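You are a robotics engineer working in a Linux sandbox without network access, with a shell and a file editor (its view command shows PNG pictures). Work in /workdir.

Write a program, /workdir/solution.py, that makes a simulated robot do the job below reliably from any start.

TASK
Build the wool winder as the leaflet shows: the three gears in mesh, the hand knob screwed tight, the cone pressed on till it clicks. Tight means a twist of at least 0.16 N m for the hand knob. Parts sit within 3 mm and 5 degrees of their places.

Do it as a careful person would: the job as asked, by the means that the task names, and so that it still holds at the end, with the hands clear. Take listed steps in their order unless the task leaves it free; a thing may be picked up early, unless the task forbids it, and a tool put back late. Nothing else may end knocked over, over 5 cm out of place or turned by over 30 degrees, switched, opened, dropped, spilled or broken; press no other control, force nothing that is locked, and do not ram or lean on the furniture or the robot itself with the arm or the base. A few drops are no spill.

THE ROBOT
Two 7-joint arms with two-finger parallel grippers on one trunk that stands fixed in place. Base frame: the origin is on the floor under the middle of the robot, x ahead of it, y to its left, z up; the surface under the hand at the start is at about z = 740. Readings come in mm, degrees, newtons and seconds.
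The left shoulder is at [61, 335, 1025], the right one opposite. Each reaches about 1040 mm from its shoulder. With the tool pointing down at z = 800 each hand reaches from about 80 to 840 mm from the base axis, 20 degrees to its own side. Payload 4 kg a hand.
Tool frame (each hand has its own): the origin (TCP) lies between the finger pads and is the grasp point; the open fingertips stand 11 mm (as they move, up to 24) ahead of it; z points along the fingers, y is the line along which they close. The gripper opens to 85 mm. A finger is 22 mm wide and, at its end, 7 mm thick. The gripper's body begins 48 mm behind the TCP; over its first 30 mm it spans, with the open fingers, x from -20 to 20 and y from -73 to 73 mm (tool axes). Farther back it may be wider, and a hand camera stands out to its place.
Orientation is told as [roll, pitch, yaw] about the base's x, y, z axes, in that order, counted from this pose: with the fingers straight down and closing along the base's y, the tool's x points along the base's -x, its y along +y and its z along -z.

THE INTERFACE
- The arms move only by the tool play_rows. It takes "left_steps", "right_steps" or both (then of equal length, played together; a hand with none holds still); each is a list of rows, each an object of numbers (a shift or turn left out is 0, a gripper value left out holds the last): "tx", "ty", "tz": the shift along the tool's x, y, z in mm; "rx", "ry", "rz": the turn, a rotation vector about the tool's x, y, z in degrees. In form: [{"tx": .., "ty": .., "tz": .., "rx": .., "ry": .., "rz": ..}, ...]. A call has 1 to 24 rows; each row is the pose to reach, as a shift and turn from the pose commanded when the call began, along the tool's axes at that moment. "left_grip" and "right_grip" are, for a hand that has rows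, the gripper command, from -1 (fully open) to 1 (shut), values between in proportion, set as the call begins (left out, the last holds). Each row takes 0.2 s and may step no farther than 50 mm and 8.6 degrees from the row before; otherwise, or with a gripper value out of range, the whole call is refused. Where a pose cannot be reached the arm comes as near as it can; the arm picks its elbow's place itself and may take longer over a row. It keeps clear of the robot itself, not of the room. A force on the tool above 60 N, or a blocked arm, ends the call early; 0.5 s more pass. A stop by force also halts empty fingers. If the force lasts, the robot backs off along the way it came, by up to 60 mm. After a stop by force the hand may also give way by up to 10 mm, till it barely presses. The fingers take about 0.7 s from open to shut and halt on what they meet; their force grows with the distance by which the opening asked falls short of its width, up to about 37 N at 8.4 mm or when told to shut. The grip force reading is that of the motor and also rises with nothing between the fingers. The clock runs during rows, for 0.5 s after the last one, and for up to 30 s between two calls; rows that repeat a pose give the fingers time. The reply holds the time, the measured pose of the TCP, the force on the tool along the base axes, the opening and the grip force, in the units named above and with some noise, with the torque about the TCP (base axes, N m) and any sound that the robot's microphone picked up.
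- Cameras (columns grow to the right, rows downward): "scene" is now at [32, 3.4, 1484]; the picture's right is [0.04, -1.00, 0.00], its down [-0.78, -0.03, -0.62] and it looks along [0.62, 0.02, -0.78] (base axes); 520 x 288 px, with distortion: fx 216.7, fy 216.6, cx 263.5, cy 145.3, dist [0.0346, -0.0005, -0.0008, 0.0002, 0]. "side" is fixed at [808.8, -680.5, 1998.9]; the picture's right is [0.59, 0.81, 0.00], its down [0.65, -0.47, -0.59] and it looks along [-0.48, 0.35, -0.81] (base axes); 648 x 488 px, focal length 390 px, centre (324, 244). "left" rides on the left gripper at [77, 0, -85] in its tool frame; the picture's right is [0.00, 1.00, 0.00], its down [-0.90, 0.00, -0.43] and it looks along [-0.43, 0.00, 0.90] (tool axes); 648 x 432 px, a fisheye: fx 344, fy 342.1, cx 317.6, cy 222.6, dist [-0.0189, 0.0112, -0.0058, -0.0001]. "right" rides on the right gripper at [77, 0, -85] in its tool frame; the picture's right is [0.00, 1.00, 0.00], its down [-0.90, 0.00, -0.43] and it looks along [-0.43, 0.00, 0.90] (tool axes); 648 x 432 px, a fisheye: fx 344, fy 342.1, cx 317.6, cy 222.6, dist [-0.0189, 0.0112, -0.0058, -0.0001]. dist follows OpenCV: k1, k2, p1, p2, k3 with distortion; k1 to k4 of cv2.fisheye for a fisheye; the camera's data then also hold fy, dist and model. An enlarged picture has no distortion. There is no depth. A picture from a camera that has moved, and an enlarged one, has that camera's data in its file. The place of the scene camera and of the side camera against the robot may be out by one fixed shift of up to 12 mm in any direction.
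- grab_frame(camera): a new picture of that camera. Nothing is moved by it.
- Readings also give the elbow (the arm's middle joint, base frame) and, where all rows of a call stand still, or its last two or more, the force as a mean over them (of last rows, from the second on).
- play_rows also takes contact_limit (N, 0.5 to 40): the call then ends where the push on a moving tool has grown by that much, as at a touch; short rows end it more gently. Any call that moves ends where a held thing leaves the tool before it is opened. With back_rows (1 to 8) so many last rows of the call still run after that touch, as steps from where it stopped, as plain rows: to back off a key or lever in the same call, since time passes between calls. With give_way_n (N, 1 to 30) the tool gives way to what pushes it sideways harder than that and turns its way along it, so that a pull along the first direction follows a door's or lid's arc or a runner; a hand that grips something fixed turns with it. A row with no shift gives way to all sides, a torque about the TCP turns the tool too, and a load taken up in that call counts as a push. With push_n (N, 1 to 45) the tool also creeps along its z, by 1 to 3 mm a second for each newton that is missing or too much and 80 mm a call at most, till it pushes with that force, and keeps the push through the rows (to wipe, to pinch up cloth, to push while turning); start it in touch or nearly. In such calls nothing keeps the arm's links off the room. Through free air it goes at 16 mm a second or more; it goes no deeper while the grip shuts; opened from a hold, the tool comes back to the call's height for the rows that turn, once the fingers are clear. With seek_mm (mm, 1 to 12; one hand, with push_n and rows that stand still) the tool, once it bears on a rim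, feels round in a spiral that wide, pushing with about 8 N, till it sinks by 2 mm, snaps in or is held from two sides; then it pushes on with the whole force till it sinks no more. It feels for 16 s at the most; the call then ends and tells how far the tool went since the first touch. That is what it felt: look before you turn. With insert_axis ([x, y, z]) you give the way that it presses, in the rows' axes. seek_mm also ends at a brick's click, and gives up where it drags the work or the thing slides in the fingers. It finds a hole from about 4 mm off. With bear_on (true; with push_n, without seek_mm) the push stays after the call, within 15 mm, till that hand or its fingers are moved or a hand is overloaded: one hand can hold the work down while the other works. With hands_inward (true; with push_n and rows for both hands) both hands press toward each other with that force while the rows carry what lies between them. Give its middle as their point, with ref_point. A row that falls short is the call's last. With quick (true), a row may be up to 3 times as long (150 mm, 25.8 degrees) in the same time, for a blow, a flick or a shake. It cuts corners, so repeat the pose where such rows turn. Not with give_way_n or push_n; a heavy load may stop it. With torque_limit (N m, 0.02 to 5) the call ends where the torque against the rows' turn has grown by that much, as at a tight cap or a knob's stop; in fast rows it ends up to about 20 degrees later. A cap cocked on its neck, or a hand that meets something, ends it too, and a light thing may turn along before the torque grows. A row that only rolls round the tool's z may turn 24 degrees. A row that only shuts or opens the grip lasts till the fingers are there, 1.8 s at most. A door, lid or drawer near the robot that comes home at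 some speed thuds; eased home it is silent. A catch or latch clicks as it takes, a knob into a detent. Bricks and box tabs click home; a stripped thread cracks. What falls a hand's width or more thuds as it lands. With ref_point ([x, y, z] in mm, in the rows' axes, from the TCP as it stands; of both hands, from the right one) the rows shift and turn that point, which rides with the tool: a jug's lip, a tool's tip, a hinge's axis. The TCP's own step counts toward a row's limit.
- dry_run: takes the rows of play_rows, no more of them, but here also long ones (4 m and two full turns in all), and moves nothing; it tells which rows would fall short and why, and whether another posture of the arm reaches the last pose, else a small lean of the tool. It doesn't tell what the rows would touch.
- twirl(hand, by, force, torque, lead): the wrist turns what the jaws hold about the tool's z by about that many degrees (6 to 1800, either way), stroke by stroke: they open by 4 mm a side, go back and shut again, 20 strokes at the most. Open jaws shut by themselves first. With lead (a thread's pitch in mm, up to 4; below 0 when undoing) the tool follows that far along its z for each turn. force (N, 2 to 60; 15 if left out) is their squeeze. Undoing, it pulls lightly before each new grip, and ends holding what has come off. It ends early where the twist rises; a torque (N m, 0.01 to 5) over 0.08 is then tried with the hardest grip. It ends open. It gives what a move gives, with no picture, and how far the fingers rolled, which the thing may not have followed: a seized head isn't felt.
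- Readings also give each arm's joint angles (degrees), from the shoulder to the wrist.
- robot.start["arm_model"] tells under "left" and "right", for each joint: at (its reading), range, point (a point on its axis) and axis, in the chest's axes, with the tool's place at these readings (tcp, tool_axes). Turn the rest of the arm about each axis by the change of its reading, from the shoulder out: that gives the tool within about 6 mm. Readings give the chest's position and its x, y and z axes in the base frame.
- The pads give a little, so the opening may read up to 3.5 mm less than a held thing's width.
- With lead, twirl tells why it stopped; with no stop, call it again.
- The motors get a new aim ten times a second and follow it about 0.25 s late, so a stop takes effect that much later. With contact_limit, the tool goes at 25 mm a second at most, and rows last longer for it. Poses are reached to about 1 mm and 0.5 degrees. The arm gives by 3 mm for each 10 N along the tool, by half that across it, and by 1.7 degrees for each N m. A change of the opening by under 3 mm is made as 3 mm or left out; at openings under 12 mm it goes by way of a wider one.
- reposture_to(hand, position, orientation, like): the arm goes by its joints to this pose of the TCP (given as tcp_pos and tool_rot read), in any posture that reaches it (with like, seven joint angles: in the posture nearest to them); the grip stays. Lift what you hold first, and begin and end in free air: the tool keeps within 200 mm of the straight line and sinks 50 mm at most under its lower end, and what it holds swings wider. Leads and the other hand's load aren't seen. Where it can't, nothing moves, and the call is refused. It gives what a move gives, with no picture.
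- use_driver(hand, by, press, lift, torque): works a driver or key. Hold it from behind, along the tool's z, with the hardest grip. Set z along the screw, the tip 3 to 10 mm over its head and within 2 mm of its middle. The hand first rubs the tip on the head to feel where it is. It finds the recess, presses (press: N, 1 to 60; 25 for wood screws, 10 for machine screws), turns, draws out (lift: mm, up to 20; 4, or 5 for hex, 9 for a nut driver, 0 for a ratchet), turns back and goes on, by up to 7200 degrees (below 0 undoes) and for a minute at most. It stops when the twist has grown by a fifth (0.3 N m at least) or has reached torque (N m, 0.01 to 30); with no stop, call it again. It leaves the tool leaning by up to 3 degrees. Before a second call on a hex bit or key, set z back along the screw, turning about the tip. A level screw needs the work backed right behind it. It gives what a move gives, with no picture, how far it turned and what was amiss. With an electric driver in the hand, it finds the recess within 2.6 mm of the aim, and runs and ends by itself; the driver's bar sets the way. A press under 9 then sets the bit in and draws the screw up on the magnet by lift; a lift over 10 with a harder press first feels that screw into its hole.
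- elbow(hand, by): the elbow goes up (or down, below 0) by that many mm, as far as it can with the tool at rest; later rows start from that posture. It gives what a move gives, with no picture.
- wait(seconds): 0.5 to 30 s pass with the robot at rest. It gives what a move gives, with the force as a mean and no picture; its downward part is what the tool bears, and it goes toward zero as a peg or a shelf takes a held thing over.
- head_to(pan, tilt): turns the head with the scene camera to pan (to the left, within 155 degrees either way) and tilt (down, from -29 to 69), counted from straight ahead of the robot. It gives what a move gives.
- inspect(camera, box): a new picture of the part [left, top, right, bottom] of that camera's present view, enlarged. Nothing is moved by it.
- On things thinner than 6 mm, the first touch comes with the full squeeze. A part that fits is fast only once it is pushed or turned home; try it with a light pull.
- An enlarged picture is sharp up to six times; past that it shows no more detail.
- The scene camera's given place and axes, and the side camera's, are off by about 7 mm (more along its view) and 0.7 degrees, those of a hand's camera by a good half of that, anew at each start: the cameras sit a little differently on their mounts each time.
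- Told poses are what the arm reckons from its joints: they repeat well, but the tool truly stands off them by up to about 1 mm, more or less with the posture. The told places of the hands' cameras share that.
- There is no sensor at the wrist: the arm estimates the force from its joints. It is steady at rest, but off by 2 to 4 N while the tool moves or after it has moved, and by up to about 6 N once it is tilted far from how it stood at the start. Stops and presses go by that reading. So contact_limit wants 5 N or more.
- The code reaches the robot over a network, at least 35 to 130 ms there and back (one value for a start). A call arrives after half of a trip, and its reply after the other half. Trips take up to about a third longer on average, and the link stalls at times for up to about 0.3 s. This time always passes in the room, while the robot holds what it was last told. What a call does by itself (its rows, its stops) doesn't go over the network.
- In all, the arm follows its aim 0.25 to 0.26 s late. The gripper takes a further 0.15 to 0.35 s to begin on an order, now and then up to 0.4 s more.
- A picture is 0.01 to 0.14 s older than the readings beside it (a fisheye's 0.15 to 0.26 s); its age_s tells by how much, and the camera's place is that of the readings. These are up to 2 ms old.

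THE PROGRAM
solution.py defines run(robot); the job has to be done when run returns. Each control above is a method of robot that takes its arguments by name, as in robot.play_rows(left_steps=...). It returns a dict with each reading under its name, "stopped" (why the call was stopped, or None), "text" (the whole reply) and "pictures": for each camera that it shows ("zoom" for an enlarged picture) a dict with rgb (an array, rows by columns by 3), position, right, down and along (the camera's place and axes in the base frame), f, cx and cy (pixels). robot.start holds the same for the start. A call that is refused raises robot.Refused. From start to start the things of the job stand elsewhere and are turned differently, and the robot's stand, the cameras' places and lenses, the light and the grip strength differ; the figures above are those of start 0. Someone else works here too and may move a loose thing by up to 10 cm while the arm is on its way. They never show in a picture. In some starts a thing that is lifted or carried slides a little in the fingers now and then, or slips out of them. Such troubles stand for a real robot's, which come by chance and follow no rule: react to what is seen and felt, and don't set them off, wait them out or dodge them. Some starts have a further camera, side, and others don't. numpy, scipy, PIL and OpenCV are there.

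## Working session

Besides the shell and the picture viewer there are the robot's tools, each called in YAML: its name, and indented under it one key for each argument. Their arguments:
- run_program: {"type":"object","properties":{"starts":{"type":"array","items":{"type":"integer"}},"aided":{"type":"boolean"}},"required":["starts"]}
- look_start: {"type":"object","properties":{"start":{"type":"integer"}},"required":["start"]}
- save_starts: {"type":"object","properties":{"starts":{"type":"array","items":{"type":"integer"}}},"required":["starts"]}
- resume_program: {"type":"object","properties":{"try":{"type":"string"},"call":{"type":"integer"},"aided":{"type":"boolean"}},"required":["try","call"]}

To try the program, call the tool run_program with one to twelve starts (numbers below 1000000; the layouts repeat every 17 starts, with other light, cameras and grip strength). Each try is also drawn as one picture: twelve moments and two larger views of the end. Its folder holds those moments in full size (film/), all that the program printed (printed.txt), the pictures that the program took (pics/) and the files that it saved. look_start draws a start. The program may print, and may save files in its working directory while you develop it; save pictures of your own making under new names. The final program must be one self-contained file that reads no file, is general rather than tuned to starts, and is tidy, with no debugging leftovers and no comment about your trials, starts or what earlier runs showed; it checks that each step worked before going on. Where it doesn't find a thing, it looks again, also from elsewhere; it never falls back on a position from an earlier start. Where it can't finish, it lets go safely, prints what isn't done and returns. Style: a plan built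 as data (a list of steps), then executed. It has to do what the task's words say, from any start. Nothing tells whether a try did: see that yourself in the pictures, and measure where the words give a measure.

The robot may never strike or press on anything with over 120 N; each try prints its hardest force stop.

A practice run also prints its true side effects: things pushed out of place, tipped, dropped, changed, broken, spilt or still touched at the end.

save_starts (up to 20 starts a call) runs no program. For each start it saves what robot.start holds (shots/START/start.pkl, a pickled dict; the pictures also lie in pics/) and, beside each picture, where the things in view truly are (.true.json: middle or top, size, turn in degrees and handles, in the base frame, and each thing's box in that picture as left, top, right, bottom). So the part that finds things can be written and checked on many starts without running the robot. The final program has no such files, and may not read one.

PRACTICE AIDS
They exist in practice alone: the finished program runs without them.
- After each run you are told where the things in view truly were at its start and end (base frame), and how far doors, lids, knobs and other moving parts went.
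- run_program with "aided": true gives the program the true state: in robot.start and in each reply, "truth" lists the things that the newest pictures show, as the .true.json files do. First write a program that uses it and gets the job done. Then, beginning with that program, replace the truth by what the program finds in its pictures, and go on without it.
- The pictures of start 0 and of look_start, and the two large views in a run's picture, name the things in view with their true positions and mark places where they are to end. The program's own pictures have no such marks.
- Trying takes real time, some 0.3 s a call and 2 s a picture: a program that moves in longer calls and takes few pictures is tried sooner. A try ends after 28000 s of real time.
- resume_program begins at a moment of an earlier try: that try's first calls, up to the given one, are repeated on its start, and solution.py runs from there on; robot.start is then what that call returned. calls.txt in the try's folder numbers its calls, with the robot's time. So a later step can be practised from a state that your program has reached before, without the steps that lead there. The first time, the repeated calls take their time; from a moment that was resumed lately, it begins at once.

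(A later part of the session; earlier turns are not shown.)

```bash
cd /workdir; cat src/60_bench.py src/65_finder.py src/70_grasp.py
```

```text
# ---------------------------------------------------------------- what stands where

ABOVE_PARTS, ABOVE_ALL = TABLE + 100, TABLE + 280


class Bench:
    """Knows where the things are, and moves the hands among them."""

    def __init__(self, robot):
        self.link = Link(robot)
        self.hands = [Hand(self.link, side) for side in HANDS]
        self.places = {}
        self.last_seen = {}
        self.built = []
        self.misses = []

    def hand_with(self, name):
        return next((hand for hand in self.hands if hand.holds == name), None)

    def other(self, hand):
        return self.hands[hand is self.hands[0]]

    def lose(self, name):
        """Notes that a part is no longer known to be where it was."""
        if name in self.places:
            self.last_seen[name] = self.places.pop(name)(SHAPES[name].middle)

    def height_on_post(self, name):
        """How far above its seat a part is; None unless it is on its post."""
        part, pose = PARTS[name], self.places[name]
        x, y, z = pose.p - self.seat_of(name).p
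        return z if math.hypot(x, y) < 2.8 and pose.tilt < 6 and -3 < z < part.entry - part.seat + 1.5 else None

    def accept(self, name):
        """Takes a seated part as a piece of the assembly."""
        self.places[name] = self.seat_of(name, self.places[name].yaw - self.places["base"].yaw)
        self.built.append(name)
        self.misses.clear()

    def relief(self, without=None, more=(), floor=TABLE, clouds=()):
        """The leaflet, which is only known roughly, is given a margin."""
        things = [(name, pose) for name, pose in self.places.items() if name != without] + list(more)
        if "leaflet" in self.places:
            things += [("leaflet", self.places["leaflet"].shifted(18 * heading(a))) for a in (0, 90, 180, 270)]
        clouds = [*clouds, *(pose(SHAPES[name].cloud) for name, pose in things)]
        return Relief(clouds, floor if "leaflet" in self.places else ABOVE_ALL)

    def assembly(self):
        """The base with the round bodies of the parts that are on it."""
        def seated(name, profile):
            return Lathe(np.add(profile, (0, PARTS[name].seat)), (PARTS[name].post, 0))

        discs = [seated(name, [(0, 0), (r, 0), (r, 11.5), (0, 11.5)])
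                 for name in self.built if SHAPES[name].teeth for r in [SHAPES[name].radius]]
        return Shape(*SHAPES["base"].solids, *(seated(name, SHAPES[name].body.profile) for name in self.built),
                     veils=discs, spacing=12.0)

    def seat_of(self, name, yaw=0.0):
        return self.places["base"] * Pose((PARTS[name].post, 0, PARTS[name].seat), turn(UP * yaw))

    def put_base(self, pose):
        for name in self.built:
            self.places[name] = pose * self.places["base"].inverse() * self.places[name]
        self.places["base"] = pose

    def travel(self, hand, goal, grip=None, floor=TABLE):
        """Takes a hand to a pose, over everything; the other hand stands aside first."""
        self.stand_aside(self.other(hand))
        self.carry(hand, goal, None if hand.holds else grip, floor)

    def stand_aside(self, hand, clouds=()):
        aside = Pose((400, 490 * hand.outward, 1110), attitude(100 * hand.outward))
        if hand.off(aside) > 20:
            self.carry(hand, aside, None, ABOVE_PARTS, clouds)

    def carry(self, hand, goal, grip, floor, clouds=()):
        for attempt in range(3):
            if attempt or hand.contorted:
                self.unwind(hand)
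            rows = route(hand, self.relief(floor=floor, clouds=clouds), goal)
            if rows is None:
                log("NO ROUTE", hand.side, hand.aim.p, angles_of(hand.aim.R), goal.p, angles_of(goal.R))
                continue
            stopped = hand.play(rows + [goal] * 3, grip)
            hand.settle()
            if not stopped and 3 < hand.off(goal) < 30:
                stopped = hand.line(goal, rest=3)
                hand.settle()
            if stopped:
                raise Trouble(f"the {hand.side} hand was stopped on its way: {stopped}")
            if hand.off(goal) < 6:
                hand.raise_elbow()
                return
            log("SHORT", hand.side, goal.p, hand.off(goal), self.link.reading[hand.side + "_joint angles"], [(k, v) for k, v in self.link.reading.items() if "reach" in k])
        raise Trouble(f"the {hand.side} hand does not get to {goal.p.round()}")

    def unwind(self, hand):
        """Goes up into free air and brings the arm into its plain posture there."""
        reach = (hand.pose.p - hand.shoulder) * (1, 1, 0)
        place = hand.shoulder + unit(reach) * np.clip(np.linalg.norm(reach), 380, 540) + UP * 130
        hand.rise(70, pace=30, rest=0)
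        hand.line(Pose(place, hand.aim.R), pace=30)
        hand.reposture(Pose(place, attitude(bearing(reach) + 100 * hand.outward)))
        log("unwound", hand.side, hand.pose.p, self.link.reading[hand.side + "_joint angles"])

    def vantages(self, hand, point, distance):
        """Poses of the tool from which its camera looks at a point, the handiest first."""
        relief, found = self.relief(floor=ABOVE_PARTS), []
        sight = turn((6, 0, 0)) @ UP
        for yaw in range(0, 360, 20):
            for pitch in (0, 15, -15, 30, -30):
                axes = attitude(yaw, pitch)
                tool = Pose(point - axes @ hand.lens(sight * distance), axes)
                strain, eye = hand.strain(tool), (tool * hand.lens).p
                if strain < 1 and relief.room_on_the_way(hand, tool) > 0 and not self.behind_leaflet(point, eye):
                    found.append((strain + abs(angle_between(eye - point, UP) - 18) / 15 + effort(hand, tool), tool))
        return sorted(found, key=lambda f: f[0])

    def behind_leaflet(self, point, eye):
        easel = self.places.get("leaflet")
        return easel is not None and SHAPES["leaflet"].hides(easel.local(point[None]), easel.local(eye))[0]


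def effort(hand, tool):
    """A cost for getting from the present pose to another."""
    twist = hand.posture(tool)[5] - hand.posture(hand.aim)[5]
    return abs(twist) / 400 + np.linalg.norm(tool.p - hand.aim.p) / 1500


# ---------------------------------------------------------------- finding things

SURE = 0.42
LOOKOUTS = [[(560, 0), (480, 380), (480, -380)], [(760, 280), (760, -280), (400, 130), (400, -130)]]


class Finder:
    """Finds the things on the table: by colour from afar, then by their edges from near by."""

    def __init__(self, bench):
        self.bench = bench
        self.survey = None
        self.close_views = {}

    def find_everything(self):
        bench = self.bench
        first_views = [hand.first_view() for hand in bench.hands]
        for hand in bench.hands:
            hand.line(Pose(np.r_[hand.aim.p[:2], max(hand.aim.p[2], 1110)], hand.aim.R))
        views = first_views + self.overview()
        bench.places["leaflet"] = self.outline("leaflet", Survey(views), (12, 8, 5, 3))
        self.survey = self.survey_of(views)
        bench.places["base"] = self.outline("base", self.survey, (6, 4, 2.5, 1.5))
        for hand in bench.hands[::-1]:
            self.calibrate(hand)
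        for view in views:
            view.remount()
        self.survey = self.survey_of(views)
        for name in ("gear board", "parts board"):
            bench.places[name] = self.outline(name, self.survey, (5, 3, 2, 1.2))
        for name in PARTS:
            self.try_spots(name, self.survey)
        return True

    def overview(self):
        """Views of the whole table, from each hand and from the head."""
        bench, views = self.bench, []
        for hand in bench.hands:
            bench.travel(hand, Pose((560, 150 * hand.outward, 1110), attitude(90 * hand.outward)), OPEN, ABOVE_PARTS)
            views.append(hand.look())
        bench.stand_aside(bench.hands[-1])
        wide = View(bench.link.robot.grab_frame(camera="scene")["pictures"]["scene"])
        for y in (260, -260):
            u, v = np.clip(wide.project(np.array([600, y, TABLE])), (110, 61), (wide.width - 110, wide.height - 61))
            box = [round(u - 110), round(v - 61), round(u + 110), round(v + 61)]
            views.append(View(bench.link.robot.inspect(camera="scene", box=box)["pictures"]["zoom"]))
        return views + [wide]

    def survey_of(self, views):
        leaflet = SHAPES["leaflet"]
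        for view in views:
            view.blockers = [b for b in view.blockers if b[0] is not leaflet] + [(leaflet, self.bench.places["leaflet"])]
        return Survey(views)

    def outline(self, name, survey, blurs):
        """The pose of a big thing."""
        rough, score = survey.sweep(name)
        near = [view for view in survey.views if view.mount is not None]
        pose, match = fit(SHAPES[name], rough, near, (8, 8, 0.01, 0.001, 0.001, 3), blurs)
        log("outline", name, score, rough.p, pose.p, pose.yaw, match)
        return pose

    def calibrate(self, hand):
        """Learns how a hand's camera really sits, from the base as it shows while the wrist turns."""
        bench, shape = self.bench, SHAPES["base"]
        for _ in range(3):
            base = bench.places["base"]
            relief, place = bench.relief(floor=ABOVE_PARTS), base((10, 0, 185))
            for _ in range(30):
                middle = bearing(place - hand.shoulder)
                tools = [Pose(place, attitude(middle + 180 + side)) for side in (-130, -45, 45, 130)]
                if all(hand.strain(tool, 0.8) < 1 and relief.room_on_the_way(hand, tool) > 0 for tool in tools):
                    break
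                place = place + 15 * unit((hand.shoulder - place) * (1, 1, 0))
            views = []
            for tool in tools if effort(hand, tools[0]) < effort(hand, tools[-1]) else tools[::-1]:
                bench.travel(hand, tool, OPEN, ABOVE_PARTS)
                views.append(hand.look(base((15, 0, 20)), 125))
            pose, match = fit(shape, base, [view for view in views if view], (10, 10, 0.01, 0.001, 0.001, 3),
                              (5, 3.5, 2.5, 1.5, 0.7, 0.3, 0.15), hand.mount)
            log("calibrate", hand.side, pose.p, pose.yaw, match, hand.mount.p, turn_of(hand.mount.R))
            if match > 0.22:
                bench.put_base(pose)
                return
            hand.mount.p, hand.mount.R = np.zeros(3), np.eye(3)
            bench.put_base(self.outline("base", self.survey_of(self.overview()), (6, 4, 2.5, 1.5)))
        raise Trouble("the base was not found")

    def find_base(self, hand):
        """Finds the base anew when it is not where it was."""
        bench = self.bench
        views = []
        for _, tool in bench.vantages(hand, bench.places["base"].p, 360)[:1]:
            bench.travel(hand, tool, OPEN, ABOVE_PARTS)
            views.append(hand.look())
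        rough, _ = self.survey_of(views or self.overview()).sweep("base")
        starts = [rough, rough.turned(turn(UP * 180))]
        pose, match = max((fit(bench.assembly(), start, views, (10, 10, 0.01, 0.001, 0.001, 3), (6, 4, 2.5, 1.5, 0.7))
                           for start in starts), key=lambda f: f[1] - 0.1 * abs(wrap(f[0].yaw - bench.places["base"].yaw)) / 180)
        log("find base", pose.p, pose.yaw, match)
        bench.put_base(pose)

    def confirm_base(self, hand, point, gear=""):
        """Makes the base's pose exact round a point, and the turn of a gear on it; tells whether it is still there."""
        bench, assembly = self.bench, self.bench.assembly()
        view = hand.look(point - UP * 12, 55)
        if view is None:
            return False
        base, match = fit(assembly, bench.places["base"], [view], (3, 3, 0.3, 0.001, 0.001, 0.5), (3.0, 2.0, 1.2, 0.7, 0.3, 0.15))
        log("base", base.p, base.yaw, base(bench.places["base"].local(point)) - point, match, view=(view, assembly, base))
        if match < 0.2:
            return False
        bench.put_base(Pose(np.r_[base.p[:2], TABLE], base.R))
        if gear:
            pose, match = fit_teeth(SHAPES[gear], bench.places[gear], [view], (0.3, 0.3, 0.3, 0.01, 0.01, 20))
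            log("mate", pose.yaw - bench.places[gear].yaw, match)
            bench.places[gear] = bench.seat_of(gear, pose.yaw - base.yaw)
        return True

    def check_post(self, name, hand):
        """Looks whether a part that was just let go is on its post, and how high."""
        bench, shape = self.bench, SHAPES[name]
        left = bench.places[name]
        point = left(shape.middle)
        if angle_between(hand.pose.axis, -UP) > 30:
            hand = self.bring_eye(point, 230, afresh=True) or hand
        view = hand.look(point, max(shape.size + 12, 55))
        if view is None:
            return bench.lose(name)
        pose, match = fit_teeth(shape, left, [view], (1.5, 1.5, 4, 2, 2, 10), (2.0, 1.2, 0.7, 0.3, 0.15))
        view.blockers.append((shape, pose))
        base, support = fit(bench.assembly(), bench.places["base"], [view], (3, 3, 0.1, 0.001, 0.001, 0.5), (3.0, 2.0, 1.2, 0.7, 0.3, 0.15))
        if support > 0.2:
            bench.put_base(Pose(np.r_[base.p[:2], TABLE], base.R))
        else:
            self.find_base(hand)
        log("POST", name, pose.p - bench.seat_of(name).p, pose.tilt, pose.yaw - base.yaw, match, support, view=(view, shape, pose))
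        if match > SURE - 0.1:
            bench.places[name] = pose
        else:
            bench.lose(name)

    def find(self, name):
        """Looks for a part where it was last seen, then over the whole table, then from other places."""
        near = self.bench.last_seen.get(name)
        rounds = [lambda: self.views_over([near[:2]])] * (near is not None) + [self.overview]
        rounds += [lambda places=places: self.views_over(places) for places in LOOKOUTS]
        for count, take_views in enumerate(rounds):
            views = take_views()
            if views and self.try_spots(name, self.survey_of(views), afresh=count > 1):
                return
        raise Trouble(f"the {name} was not found")

    def views_over(self, places):
        hands = (self.bring_eye(np.array([x, y, TABLE]), 360, afresh=True) for x, y in places)
        return [hand.look() for hand in hands if hand]

    def bring_eye(self, point, distance, afresh):
        """A hand whose camera sees a point well, moved there if need be; None if neither gets there."""
        bench = self.bench
        around = point + np.array([45 * heading(a) for a in range(0, 360, 45)])
        for hand in bench.hands:
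            view = hand.camera_at(hand.pose)
            view.blockers = hand.blockers(hand.pose)
            sight = view.camera.p - point
            if (not afresh and 200 < np.linalg.norm(sight) < distance + 80 and 8 < angle_between(sight, UP) < 32
                    and view.shows(around, 25).all()):
                return hand
        ways = [(cost - point[1] * hand.outward / 300, hand, tool)
                for hand in bench.hands for cost, tool in bench.vantages(hand, point, distance)[:1]]
        if not ways:
            return None
        _, hand, tool = min(ways, key=lambda way: way[0])
        bench.travel(hand, tool, OPEN, ABOVE_PARTS)
        return hand

    def try_spots(self, name, survey, afresh=False):
        """Examines the spots that have a part's colour, the likeliest first, till one is the part."""
        bench, shape = self.bench, SHAPES[name]
        taken = [pose(SHAPES[other].middle) for other, pose in bench.places.items() if other in PARTS]
        taken += [bench.seat_of(other).p for other in PARTS if other != name]
        relief = bench.relief()

        def promise(spot):
            score, point = spot
            crowded = min(np.linalg.norm((point - other)[:2]) for other in taken) < 16
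            return score * (0.3 if crowded else 1) * (0.2 if relief.under(point, 2) > ABOVE_PARTS + 60 else 1)

        reach = 0.7 * shape.size + 10
        for score, point in sorted(survey.spots(name, 12), key=promise, reverse=True)[:4]:
            hand = self.bring_eye(point, 290, afresh)
            view = hand and hand.look(point, shape.size + 0.8 * reach)
            if not view:
                continue
            floor = float(np.median(relief.under(point * (1, 1, 0) + grid(20, 20, 0, 10), 2)))
            pose, match = identify(name, view, point, reach, min(floor + 2, ABOVE_PARTS))
            log("spot", name, score, point, pose(shape.middle), pose.tilt, match, view=(view, shape, pose))
            middle = pose(shape.middle)
            if match > SURE and np.linalg.norm((middle - point)[:2]) < reach + 25 and middle[2] > TABLE - 4:
                bench.places[name], self.close_views[name] = pose, view
                return True
        return False

    def confirm(self, name, hand):
        """Makes a part's pose exact with a view from close above; tells whether it is still there."""
        shape, before = SHAPES[name], self.bench.places[name]
        view = hand.look(before(shape.middle), shape.size + 10)
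        if view is None:
            return False
        pose, match = fit_teeth(shape, before, [view], (4, 4, 3, 4, 4, 6), (2.0, 1.2, 0.7, 0.3, 0.15))
        if match < SURE - 0.05:
            log("gone", name, match, view=(view, shape, pose))
            return False
        if name in self.close_views:
            both, shared = fit(shape, pose, [view, self.close_views[name]], (3, 3, 3, 3, 3, 3), (1.0, 0.6, 0.3, 0.15))
            pose = both if shared > 0.85 * match else pose
        raw = pose
        for floor in (TABLE, TABLE + BOARD, TABLE + PEG if name == "thrust ring" else 0):
            if pose.tilt < 3 and abs(pose.p[2] - floor) < 2.2:
                level = Pose(np.r_[pose.p[:2], floor], swing(pose.axis, UP) @ pose.R)
                pose, match = fit(shape, level, [view], (3, 3, 0.05, 0.05, 0.05, 3), (1.0, 0.6, 0.3, 0.15))
        log("confirm", name, pose.p, pose.tilt, pose.p - before.p, raw.p[2] - pose.p[2], match, view=(view, shape, pose))
        self.bench.places[name], self.close_views[name] = pose, view
        return True

# ---------------------------------------------------------------- choosing grasps

@dataclass
class Grasp:
    """A way to take a part: the tool's pose as it shuts, and the part's pose in the tool's axes."""
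    hand: Hand
    tool: Pose
    part: Pose
    width: float
    opening: float
    kind: tuple
    cost: float


def lean_of(held):
    """The angle between the fingers and the axis of the part that they hold."""
    return 180 - held.tilt


def holds_on(name, pose):
    """All ways to set the fingers on a part: its kind, the tool's pose, the width, and a cost."""
    part, shape = PARTS[name], SHAPES[name]
    upright = pose.tilt < 90
    if abs(pose.tilt - 90) > 35:
        for rank, tips in enumerate(part.tips if upright else part.unders):
            width = shape.width(tips, shape.height) if upright else shape.width(0, tips)
            for lean in (0, 12, -12, 25, -25):
                for yaw in range(0, 360, 15):
                    axes = swing(UP, pose.axis if upright else -pose.axis) @ attitude(yaw, lean)
                    tool = Pose(pose(UP * tips) - axes[:, 2] * fingertip(width), axes)
                    yield ("end", tips, lean), tool, width, 0.6 * rank + abs(lean) / 10
    if abs(pose.tilt - 90) < 50:
        level = unit(np.cross(UP, pose.axis))
        down = np.cross(level, pose.axis)
        for rank, height in enumerate(part.sides):
            width = shape.width(height - 11, height + 11)
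            for lean in (45, 60, 75, 90):
                along = -pose.axis * math.cos(math.radians(lean)) + down * math.sin(math.radians(lean))
                for side in (1, -1):
                    axes = np.c_[np.cross(side * level, along), side * level, along]
                    for inset in (14, 10, 7, 5, 3):
                        tool = Pose(pose(UP * height) - along * (fingertip(width) - inset), axes)
                        yield ("side", height, lean, side, inset), tool, width, 0.5 * rank + abs(lean - 60) / 60 + 5 / inset


def grasps(bench, name, pose):
    """The grasps that are in reach and clear of everything, the best first."""
    around, bare = bench.relief(name, [(name, pose)]), bench.relief(name)
    found = []
    for kind, tool, width, cost in holds_on(name, pose):
        if bare.room(tool(fingers(round(width)).cloud), 2) < 1.2:
            continue
        cost += 1.5 * sum(np.linalg.norm(miss.p - tool.p) < 8 and abs(miss.R[:, 1] @ tool.R[:, 1]) > 0.9
                          and miss.axis @ tool.axis > 0.98 for miss in bench.misses)
        for hand in bench.hands:
            strain = max(hand.strain(tool), hand.strain(tool.shifted(UP * 90), 0.6))
            if strain >= 1 or around.room_for_arm(hand, tool) < 0:
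                continue
            for spare in (24, 16, 11):
                opening = min(width + spare, OPEN)
                cloud = tool(fingers(round(opening)).cloud)
                if (around if opening > width + 10 else bare).room(cloud, 2) > 1:
                    tight = 0.7 * (around.room(cloud, 6) < 1) + (24 - spare) / 20
                    found.append(Grasp(hand, tool, tool.inverse() * pose, width, opening, kind,
                                       cost + strain + tight + effort(hand, tool)))
                    break
    return sorted(found, key=lambda grasp: grasp.cost)


def releases(bench, hand, name, held, width, poses, rise):
    """For poses that a held part may take: a cost, the part's pose and the tool's, the best first."""
    relief, found = bench.relief(name), []
    for extra, pose in poses:
        tool = pose * held.inverse()
        strain = max(hand.strain(tool), hand.strain(tool.shifted(UP * rise), 0.6))
        if strain >= 1:
            continue
        cloud = tool(np.vstack([fingers(round(min(width + spare, OPEN))).cloud for spare in (5, 12)]))
        cloud = cloud[np.linalg.norm(np.cross(cloud - pose.p, pose.axis), axis=1) > 14]
        if relief.room(cloud, 2) > 0.5 and relief.room_for_arm(hand, tool) > 0:
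            tight = 0.7 * (relief.room(tool(HAND_BODY.cloud), 30) < 20)
            found.append((extra + strain + tight, pose, tool))
    return sorted(found, key=lambda f: f[0])



MEETING_PLACES = [(x, y, TABLE + 110) for x in (400, 500) for y in (-110, 0, 110)]


def meetings(bench, hand, name, held, width):
    """Ways to pass a held part to the other hand, which takes it by its top: a cost, the giver's pose, the taker's grasp."""
    other, shape, tips = bench.other(hand), SHAPES[name], PARTS[name].tips[0]
    taken_width = shape.width(tips, shape.height)
    giver = cKDTree(hand.cloud(held.inverse(), width + 4))
    across, found = unit(np.cross(UP, held.R[1])), []
    for closing in (across, -across):
        taking = Pose(UP * (tips + fingertip(taken_width)), np.c_[np.cross(closing, -UP), closing, -UP])
        if min(giver.query(other.cloud(taking, taken_width + spare))[0].min() for spare in (0, 16)) < 2:
            continue
        for place, lean, way, spin in product(MEETING_PLACES, (90, 45, 0), (90, 120, 60), range(0, 360, 45)):
            axes = turn(UP * way * other.outward) @ turn((0, lean, 0)) @ turn(UP * (spin - bearing(across)))
            pose = Pose(place - axes @ shape.middle, axes)
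            tools = {hand: pose * held.inverse(), other: pose * taking}
            if max(abs(tool.R[2, 1]) for tool in tools.values()) < 0.8:
                found.append((sum(arm.strain(tool) for arm, tool in tools.items()), pose, tools))
    relief, kept = bench.relief(name, floor=TABLE + 30), []
    for _, pose, tools in sorted(found, key=lambda f: f[0])[:80]:
        ends = [(arm, tool.shifted(-back * tool.axis)) for arm, tool in tools.items() for back in (0, 100)]
        lift = UP * max(0, 30 - min(relief.room_for_hand(arm, tool, OPEN) for arm, tool in ends),
                        25 - relief.room(pose(shape.cloud), 14))
        strain = max(arm.strain(tool.shifted(lift)) for arm, tool in ends)
        if strain < 1:
            grasp = Grasp(other, tools[other].shifted(lift), tools[other].inverse() * pose, taken_width, taken_width + 16, (), 0.0)
            kept.append((strain + lift[2] / 100, tools[hand].shifted(lift), grasp))
    return sorted(kept, key=lambda f: f[0])
```

```bash
cd /workdir; cat src/80_build.py src/85_build.py
```

```text
# ---------------------------------------------------------------- handling parts

class Handler:
    """Takes parts up, keeps track of them in the fingers, and sets them down."""

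    def __init__(self, bench, finder):
        self.bench, self.finder = bench, finder

    def grip(self, name, grasp):
        """Shuts the fingers on a part, looking on the way whether it is still there."""
        bench, hand = self.bench, grasp.hand
        above = grasp.tool.shifted(UP * 55)
        above = above.shifted(UP * max(0, -bench.relief().room_on_the_way(hand, above)))
        bench.travel(hand, above, OPEN)
        tool = self.aim_at(name, grasp, 6.0)
        hand.line(tool.shifted(UP * (above.p[2] - tool.p[2])), grip=grasp.opening, rest=3)
        stopped = hand.line(tool, pace=5, contact_limit=8)
        if stopped and hand.pose.p[2] - tool.p[2] > 1.2:
            bench.misses.append(grasp.tool)
            raise Trouble(f"the fingers met something on their way down: {stopped}")
        tool = self.aim_at(name, grasp, 3.5)
        aside = (tool.p - hand.pose.p) * (1, 1, 0)
        if np.linalg.norm(aside) > 1.2:
            hand.line(hand.aim.shifted(aside), contact_limit=8)
        hand.play([hand.aim] * 4, grip=0)
        log("gap", hand.gap, grasp.width, hand.pose.p - tool.p)
        if abs(hand.gap - grasp.width) > 3.5:
            bench.misses.append(grasp.tool)
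            hand.set_gap(max(grasp.opening, hand.gap + 8))
            bench.lose(name)
            raise Trouble("the fingers did not shut on it as they should")
        hand.take(name, bench.places[name])
        bench.lose(name)

    def aim_at(self, name, grasp, allowed):
        """The tool's pose for a grasp, after a fresh look at the part."""
        if not self.finder.confirm(name, grasp.hand):
            self.bench.lose(name)
            raise Trouble("it is no longer where it was")
        pose = self.bench.places[name]
        planned = grasp.tool * grasp.part
        change = swing(planned.axis, pose.axis)
        tool = Pose(pose.p, change @ planned.R) * grasp.part.inverse()
        if np.linalg.norm(tool.p - grasp.tool.p) > allowed or angle_between(planned.axis, pose.axis) > 1.5 * allowed:
            raise Trouble("it lies otherwise than was thought")
        grasp.tool = tool
        return tool

    def check_hold(self, hand):
        """Measures how the part lies in the fingers; tells by how much that has changed."""
        name, shape, before = hand.holds, SHAPES[hand.holds], hand.grasp
        if hand.empty:
            raise Trouble("it has slipped out of the fingers")
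        view = hand.look(hand.pose(before(shape.middle)), shape.size + 10, frame=hand.pose)
        view.blockers = view.blockers[:1]
        held, match = fit_teeth(shape, before, [view], (2, 0.6, 2, 1.5, 4, 5), (1.5, 0.8, 0.3, 0.15))
        if match < max(0.8 * hand.best_match, SURE):
            pivot = UP * (fingertip(hand.gap) - 10)
            starts = [before.turned(turn((0, swung, 0)), pivot).shifted(hand.pose.R.T @ UP * -sunk)
                      for swung in (0, 12, -12, 26, -26) for sunk in (0, 5, 11)]
            fits = [fit(shape, start, [view], (4, 1, 4, 3, 10, 8), (3, 2, 1.2, 0.7, 0.3, 0.15)) for start in starts]
            other, better = fit_teeth(shape, max(fits, key=lambda f: f[1])[0], [view], (2, 0.6, 2, 1.5, 4, 5))
            log("  slid?", match, better, other.p - before.p, turn_of(other.R @ before.R.T))
            if better > match + 0.04:
                held, match = other, better
        log("held", held.p, held.p - before.p, turn_of(held.R @ before.R.T), match, hand.gap, hand.depth, view=(view, shape, held))
        hand.grasp, hand.best_match, hand.sure = held, max(match, hand.best_match), match > 0.25
        return max(np.linalg.norm(held.p - before.p), angle_between(held.axis, before.axis))

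    def let_go(self, hand, spare=14.0):
        """Opens the fingers and draws them up and away."""
        name, pose = hand.holds, hand.carried
        hand.set_gap(hand.width + spare)
        hand.holds = None
        self.bench.places[name] = pose
        self.finder.close_views.pop(name, None)
        top = pose(SHAPES[name].cloud)[:, 2].max()
        hand.rise(max(top + 40 - hand.aim.p[2], 55), rest=0)
        hand.set_gap(OPEN)

    def pass_over(self, hand, tool, grasp):
        """Holds the part out to the other hand, which takes it by its top."""
        bench, name, shape, other = self.bench, hand.holds, SHAPES[hand.holds], grasp.hand
        bench.travel(hand, tool)
        if self.check_hold(hand) > 4:
            raise Trouble("it has shifted in the fingers")
        giver = [hand.cloud(hand.pose, hand.gap), hand.carried(shape.cloud)]
        bench.carry(other, grasp.tool.shifted(-100 * grasp.tool.axis), OPEN, TABLE + 30, giver)
        try:
            pose = hand.carried
            for back, blurs in ((45, (3, 2, 1.2, 0.7, 0.3, 0.15)), (0, (1.5, 0.7, 0.3, 0.15))):
                goal = pose * grasp.part.inverse()
                other.glide(goal.shifted(-back * goal.axis), pace=12 if back else 5, grip=grasp.opening, contact_limit=8)
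                view = other.look(pose(shape.middle), shape.size + 12)
                view.blockers.append((fingers(round(hand.gap)), hand.pose))
                pose, match = fit_teeth(shape, pose, [view], (3, 3, 3, 3, 3, 3), blurs)
                log("offered", pose.p - hand.carried.p, angle_between(pose.axis, hand.carried.axis), match, other.off(other.aim), view=(view, shape, pose))
                if match < 0.3:
                    raise Trouble("the other hand does not see it")
            other.glide(pose * grasp.part.inverse(), contact_limit=8)
            other.play([other.aim] * 4, grip=0)
            log("taken", other.gap, grasp.width, other.force, hand.force)
            if abs(other.gap - grasp.width) > 3.5:
                raise Trouble("the other hand did not get hold of it")
        except Trouble:
            other.set_gap(grasp.opening)
            other.back_off(100)
            raise
        other.take(name, pose)
        hand.set_gap(hand.width + 14)
        hand.holds = None
        hand.back_off(100)
        bench.stand_aside(hand, [other.cloud(other.pose, other.gap), other.carried(shape.cloud)])
        self.check_hold(other)

    def put_down(self, hand, pose):
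        """Sets the part down on the table in a pose."""
        name, shape = hand.holds, SHAPES[hand.holds]
        tool = pose * hand.grasp.inverse()
        self.bench.travel(hand, tool.shifted(UP * 30))
        if hand.sure:
            self.check_hold(hand)
            tool = Pose(pose.p, swing(hand.carried.axis, pose.axis) @ hand.carried.R) * hand.grasp.inverse()
            hand.line(tool.shifted(UP * 12), pace=8)
        stopped = hand.line(tool.shifted(-UP * 3), pace=1.5, contact_limit=5)
        log("put down", name, stopped, hand.carried.p, hand.carried.tilt, hand.force)
        hand.rise(1.2)
        sure = hand.sure
        self.let_go(hand, spare=24.0)
        if not (sure and self.finder.confirm(name, hand)):
            self.bench.lose(name)


# ---------------------------------------------------------------- building

@dataclass(frozen=True)
class Step:
    """One picture of the leaflet: a part, how it is made fast, and the gear that it meshes with."""
    part: str
    fixing: str
    meshes: str = ""


PLAN = [
    Step("crank gear", "slide"),
    Step("idler gear", "slide", meshes="crank gear"),
    Step("spindle gear", "slide", meshes="idler gear"),
    Step("thrust ring", "slide"),
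    Step("hand knob", "screw"),
    Step("platter", "slide"),
    Step("winding cone", "click"),
    Step("yarn guide", "slide"),
]
THREAD, TIGHT = 1.25, 0.32


class Planner:
    """Chooses how to take a part, and where to bring it."""

    def __init__(self, bench, finder):
        self.bench, self.finder = bench, finder

    def seatings(self, step):
        """The poses in which a part may go on, each with a cost; gears' teeth fall between their mates'."""
        bench, count = self.bench, SHAPES[step.part].teeth
        if step.meshes:
            mate = (bench.places["base"].inverse() * bench.places[step.meshes]).yaw * SHAPES[step.meshes].teeth / 360
            yaws = 180 + (np.arange(count) - mate + 0.5) * 360 / count
        else:
            yaws = np.arange(0, 360, 15.0)
        if step.part == "crank gear":
            return [(1.5 * (yaw != 0) + abs(yaw) / 40, bench.seat_of(step.part, yaw)) for yaw in wrap(yaws) if abs(yaw) <= 105]
        return [(0.0, bench.seat_of(step.part, yaw)) for yaw in yaws]

    def ways_on(self, step, hand, held, width):
        """The ways in which a part that is held so goes to its place."""
        if step.fixing == "screw" and (lean_of(held) > 5 or np.hypot(*held(UP * 8)[:2]) > 2.5):
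            return []
        part = PARTS[step.part]
        return releases(self.bench, hand, step.part, held, width, self.seatings(step), part.entry - part.seat + 35)

    def rests(self, name, origin, axes, shared):
        """Poses on free, level places near a point, each with a cost; shared places are in reach of both hands."""
        bench, shape = self.bench, SHAPES[name]
        relief, seat = bench.relief(name), bench.seat_of(name).p
        reach = np.hypot(*((shape.cloud - shape.middle) @ axes.T)[:, :2].T).max()
        places = grid(220, 420, TABLE, 20) + (560, 0, 0)
        places = places[self.finder.survey.on_table(places, reach + 45)]
        floors = relief.under(places, reach + 24)
        level = np.all([relief.under(places + (reach + 6) * heading(a), 2) > floors - 1 for a in range(0, 360, 45)], 0)
        found = []
        for place, floor in zip(places[level & (floors < TABLE + BOARD + 1)], floors[level & (floors < TABLE + BOARD + 1)]):
            strains = [min(other.strain(Pose(place + UP * 40, attitude(yaw))) for yaw in (0, 90, 180, 270)) for other in bench.hands]
            crowded = relief.under(place, reach + 60) > floor + 12
            detour = np.linalg.norm((place - origin)[:2]) / 200 + np.linalg.norm(place - seat) / 600
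            found.append((detour + min(strains) + 0.5 * crowded + 2 * (shared and max(strains) > 0.8), place, floor))
        kept = []
        for cost, place, floor in sorted(found, key=lambda f: f[0]):
            if len(kept) < 8 and all(np.linalg.norm(place - other) > 55 for _, other, _ in kept):
                kept.append((cost, place, floor))
        return [(cost, resting(shape, turn(UP * yaw) @ axes, place, floor)) for cost, place, floor in kept for yaw in range(0, 360, 30)]

    def ways_down(self, name, hand, held, width, rests):
        return releases(self.bench, hand, name, held, width + 12, rests, 60)

    def resting_axes(self, name):
        """A part is set down upright unless it would hardly stand."""
        return turn((0, PARTS[name].leans[0][0], 0)) if name == "yarn guide" else np.eye(3)

    def best_grasp(self, step, pose, ways):
        best, known = (math.inf, None), {}
        for grasp in grasps(self.bench, step.part, pose):
            if grasp.cost > best[0]:
                break
            key = (grasp.hand.side, grasp.kind, round(grasp.part.yaw) if step.part == "crank gear" else 0)
            if key not in known:
                known[key] = ways(grasp)
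            if known[key] and grasp.cost + known[key][0][0] < best[0]:
                best = (grasp.cost + known[key][0][0], grasp)
        return best[1]

    def direct_grasp(self, step, pose):
        """The best grasp with which a part goes from a pose straight to its place, or None."""
        return self.best_grasp(step, pose, lambda g: self.ways_on(step, g.hand, g.part, g.width))

    def any_grasp(self, step):
        """A direct grasp, or else one with which the part can be brought to a better place."""
        name, pose = step.part, self.bench.places[step.part]
        grasp = self.direct_grasp(step, pose)
        if grasp is None:
            rests = self.rests(name, pose.p, self.resting_axes(name), shared=True)
            grasp = self.best_grasp(step, pose, lambda g: self.ways_down(name, g.hand, g.part, g.width, rests))
        if grasp is None:
            grasp = self.best_grasp(step, pose, lambda g: meetings(self.bench, g.hand, name, g.part, g.width))
        if grasp is None:
            self.bench.lose(name)
            raise Trouble("no way to take it was found")
        return grasp

    def places_down(self, hand, axes, shared):
        """Poses in which the held part can be set down, the handiest first."""
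        rests = self.rests(hand.holds, hand.carried.p, axes, shared)
        ways = self.ways_down(hand.holds, hand, hand.grasp, hand.width, rests)
        return [pose for _, pose, _ in sorted(ways, key=lambda way: way[0] + 2 * effort(hand, way[2]))]

    def better_place(self, step, hand):
        """A pose in which to set the held part down, from which it goes straight to its place; or None."""
        for shared in (False, True):
            tried = []
            for pose in self.places_down(hand, self.resting_axes(step.part), shared):
                if len(tried) < 10 and all(np.linalg.norm(pose(UP * 30) - other) > 14 for other in tried):
                    tried.append(pose(UP * 30))
                    if self.direct_grasp(step, pose):
                        return pose
        return None

    def any_place(self, hand):
        """A pose in which to set the held part down, upright if that can be done."""
        for axes in (self.resting_axes(hand.holds), hand.carried.R, DOWNWARD @ hand.grasp.R):
            for pose in self.places_down(hand, axes, shared=False):
                return pose
        raise Trouble("no free place for it was found")

    def beside(self, hand, tool, mouth):
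        """A pose near the tool's from which the camera sees past the held part to where it goes on."""
        relief, found = self.bench.relief(), []
        ring = mouth + np.array([16 * heading(a) - UP * z for a in range(0, 360, 30) for z in (0, 15)])
        for direction in range(0, 360, 45):
            for distance in (SHAPES[hand.holds].radius + 14, SHAPES[hand.holds].radius + 36):
                pose = tool.shifted(heading(direction) * distance + UP * 22)
                pose = pose.shifted(UP * max(0, -relief.room_on_the_way(hand, pose)))
                view = hand.camera_at(pose)
                view.blockers = hand.blockers(pose)
                slant = angle_between(view.camera.p - mouth, UP)
                cost = 4 * (1 - view.shows(ring, 50).mean()) + abs(slant - 15) / 40 + np.linalg.norm(pose.p - tool.p) / 100
                found.append((cost + 10 * (hand.strain(pose, 0.4) >= 1), pose))
        return min(found, key=lambda f: f[0])[1]


class Builder:
    """Carries out the steps."""

    ROUNDS = 18

    def __init__(self, robot):
        self.bench = Bench(robot)
        self.finder = Finder(self.bench)
        self.handler = Handler(self.bench, self.finder)
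        self.planner = Planner(self.bench, self.finder)
        self.fast = set()

    def persist(self, what, move):
        """Repeats a move, putting things right after any trouble, till it reports that all is done."""
        for _ in range(self.ROUNDS):
            try:
                if move():
                    return
            except Trouble as trouble:
                print(f"{what}: {trouble}")
                self.recover()
        raise Trouble(f"gave up on the {what}")

    def recover(self):
        """Notes what has left the fingers, and draws the hands up out of the way."""
        for hand in self.bench.hands:
            if hand.holds and hand.empty:
                self.bench.last_seen[hand.holds] = hand.carried.p
                hand.holds = None
            if hand.pose.p[2] < ABOVE_PARTS + 30:
                hand.aim = hand.pose
                hand.rise(45)

    def advance(self, step):
        """Does the next thing that a step needs; tells whether it is complete."""
        bench, name = self.bench, step.part
        hand = bench.hand_with(name)
        if hand:
            self.bring_on(step, hand)
            return False
        if name not in bench.places:
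            self.finder.find(name)
        height = bench.height_on_post(name)
        if height is not None and height < 1.8 and (step.fixing == "slide" or name in self.fast):
            bench.accept(name)
            return True
        grasp = self.planner.any_grasp(step)
        log("grasp", name, grasp.hand.side, grasp.kind, angles_of(grasp.tool.R), grasp.opening, grasp.cost, height)
        self.handler.grip(name, grasp)
        if height is None:
            grasp.hand.rise(32, pace=8)
            self.handler.check_hold(grasp.hand)
        else:
            self.make_fast(step, grasp.hand)
        return False

    def bring_on(self, step, hand):
        """Takes the held part to its post, or else to where it can be taken in a better way."""
        planner, firm = self.planner, hand.sure and not hand.loose
        if ways := firm and planner.ways_on(step, hand, hand.grasp, hand.width):
            self.bring_over(step, hand, min(ways, key=lambda way: way[0] + effort(hand, way[2]))[1])
            self.make_fast(step, hand)
        elif place := hand.sure and planner.better_place(step, hand):
            self.handler.put_down(hand, place)
        elif ways := firm and meetings(self.bench, hand, step.part, hand.grasp, hand.width):
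            self.handler.pass_over(hand, *ways[0][1:])
        else:
            self.handler.put_down(hand, planner.any_place(hand))

    def bring_over(self, step, hand, seating):
        """Brings the held part to just over its post, after a fresh look at both."""
        bench, part = self.bench, PARTS[step.part]
        rise = UP * (part.entry - part.seat)
        bench.travel(hand, self.planner.beside(hand, seating.shifted(rise) * hand.grasp.inverse(), seating.p + rise))
        if not self.finder.confirm_base(hand, seating.p + rise, step.meshes):
            self.finder.find_base(hand)
            raise Trouble("the base was not where it had been")
        self.handler.check_hold(hand)
        for attempt in range(3):
            seating = min((pose for _, pose in self.planner.seatings(step)),
                          key=lambda pose: np.linalg.norm(turn_of(pose.R @ hand.carried.R.T)))
            if not SHAPES[step.part].teeth:
                seating = Pose(seating.p, swing(hand.carried.axis, UP) @ hand.carried.R)
            if not hand.sure or hand.carried.tilt > 6:
                raise Trouble("it has shifted in the fingers")
            over = seating.shifted(rise + UP * 8) * hand.grasp.inverse()
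            if attempt == 0:
                hand.glide(over.shifted(UP * (hand.aim.p[2] - over.p[2])), pace=20, rest=0)
            hand.glide(over, pace=10)
            if self.handler.check_hold(hand) < 0.9:
                break

    def make_fast(self, step, hand):
        """Seats the part that is over or on its post, lets go, and looks at how it sits."""
        getattr(self, step.fixing)(step, hand)
        self.handler.let_go(hand)
        self.finder.check_post(step.part, hand)

    def height(self, hand):
        """How far the held part's foot is above its seat."""
        return hand.carried.p[2] - self.bench.seat_of(hand.holds).p[2]

    def lower(self, hand, height, pace=2.5):
        """Lowers the held part till it bears on something, or to a little under a height."""
        stopped = hand.rise(height - 3.5 - self.height(hand), pace, contact_limit=7)
        log("lower", self.height(hand), hand.force, hand.gap, stopped and stopped[:60])
        if hand.empty:
            raise Trouble("it has slipped out of the fingers")
        if self.height(hand) < height - 3:
            raise Trouble("it met no seat")

    def feel_in(self, hand):
        """Feels round for the post with the part that has caught on it."""
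        hand.play([hand.aim] * 2, push_n=9, seek_mm=4, insert_axis=hand.down)
        log("seek", self.height(hand), hand.force, hand.gap)

    def slide(self, step, hand, near=1.8):
        rest, pitch = PARTS[step.part].rest, 360 / max(SHAPES[step.part].teeth, 1)
        twists, searches = [k * pitch / 6 for k in (1, -2, 3, -4, 5, -3)], 2
        while True:
            self.lower(hand, rest)
            if self.height(hand) < rest + near:
                return
            if step.meshes and self.height(hand) < 14 and twists:
                lifted = hand.aim.shifted(UP * 3.5)
                hand.play([lifted] * 2)
                hand.line(lifted.turned(turn(UP * twists.pop(0)), hand.carried.p))
            elif searches:
                searches -= 1
                self.feel_in(hand)
            else:
                raise Trouble("it does not go on")

    def screw(self, step, hand):
        name = step.part
        if self.height(hand) > PARTS[name].rest + 1.8:
            self.slide(step, hand)
        for _ in range(5):
            told = hand.twirl(by=900, force=22, torque=TIGHT, lead=THREAD)
            log("twirl", told, self.height(hand), hand.gap, self.bench.link.reading.get("fingers rolled"))
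            if "twist" in told and self.height(hand) < 3:
                self.fast.add(name)
            if told:
                return

    def click(self, step, hand):
        sounds = self.bench.link.sounds
        sounds.clear()
        self.slide(step, hand, near=4.0)
        for force in (12, 18, 24, 30, 35, 40, 45, 50, 54):
            if any("snap" in sound or "click" in sound for sound in sounds):
                break
            if force <= 45:
                hand.play([hand.aim] * 8, push_n=force, insert_axis=hand.down)
            else:
                hand.rise(-1.4, rest=5)
            log("push", force, self.height(hand), hand.carried.p, hand.force, hand.gap)
        if any("snap" in sound or "click" in sound for sound in sounds):
            self.fast.add(step.part)
        hand.rise(max(0.2 * hand.force[2], 1.0), pace=3)
        log("eased", self.height(hand), hand.force)

    def clear(self):
        """Sets down whatever is still held, and takes both hands away from the work."""
        for hand in self.bench.hands:
            if hand.holds:
                self.handler.put_down(hand, self.planner.any_place(hand))
        for hand in self.bench.hands:
            self.bench.stand_aside(hand)
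        return True


def run(robot):
    builder = Builder(robot)
    try:
        builder.persist("survey", builder.finder.find_everything)
        for step in PLAN:
            builder.persist(step.part, lambda: builder.advance(step))
            print(f"{step.part}: in place")
    except Trouble as trouble:
        print(f"Stopped, {trouble}. Not done:", ", ".join(step.part for step in PLAN if step.part not in builder.bench.built))
    try:
        builder.persist("way out", builder.clear)
    except Trouble as trouble:
        print(f"The hands are not clear, {trouble}.")
```

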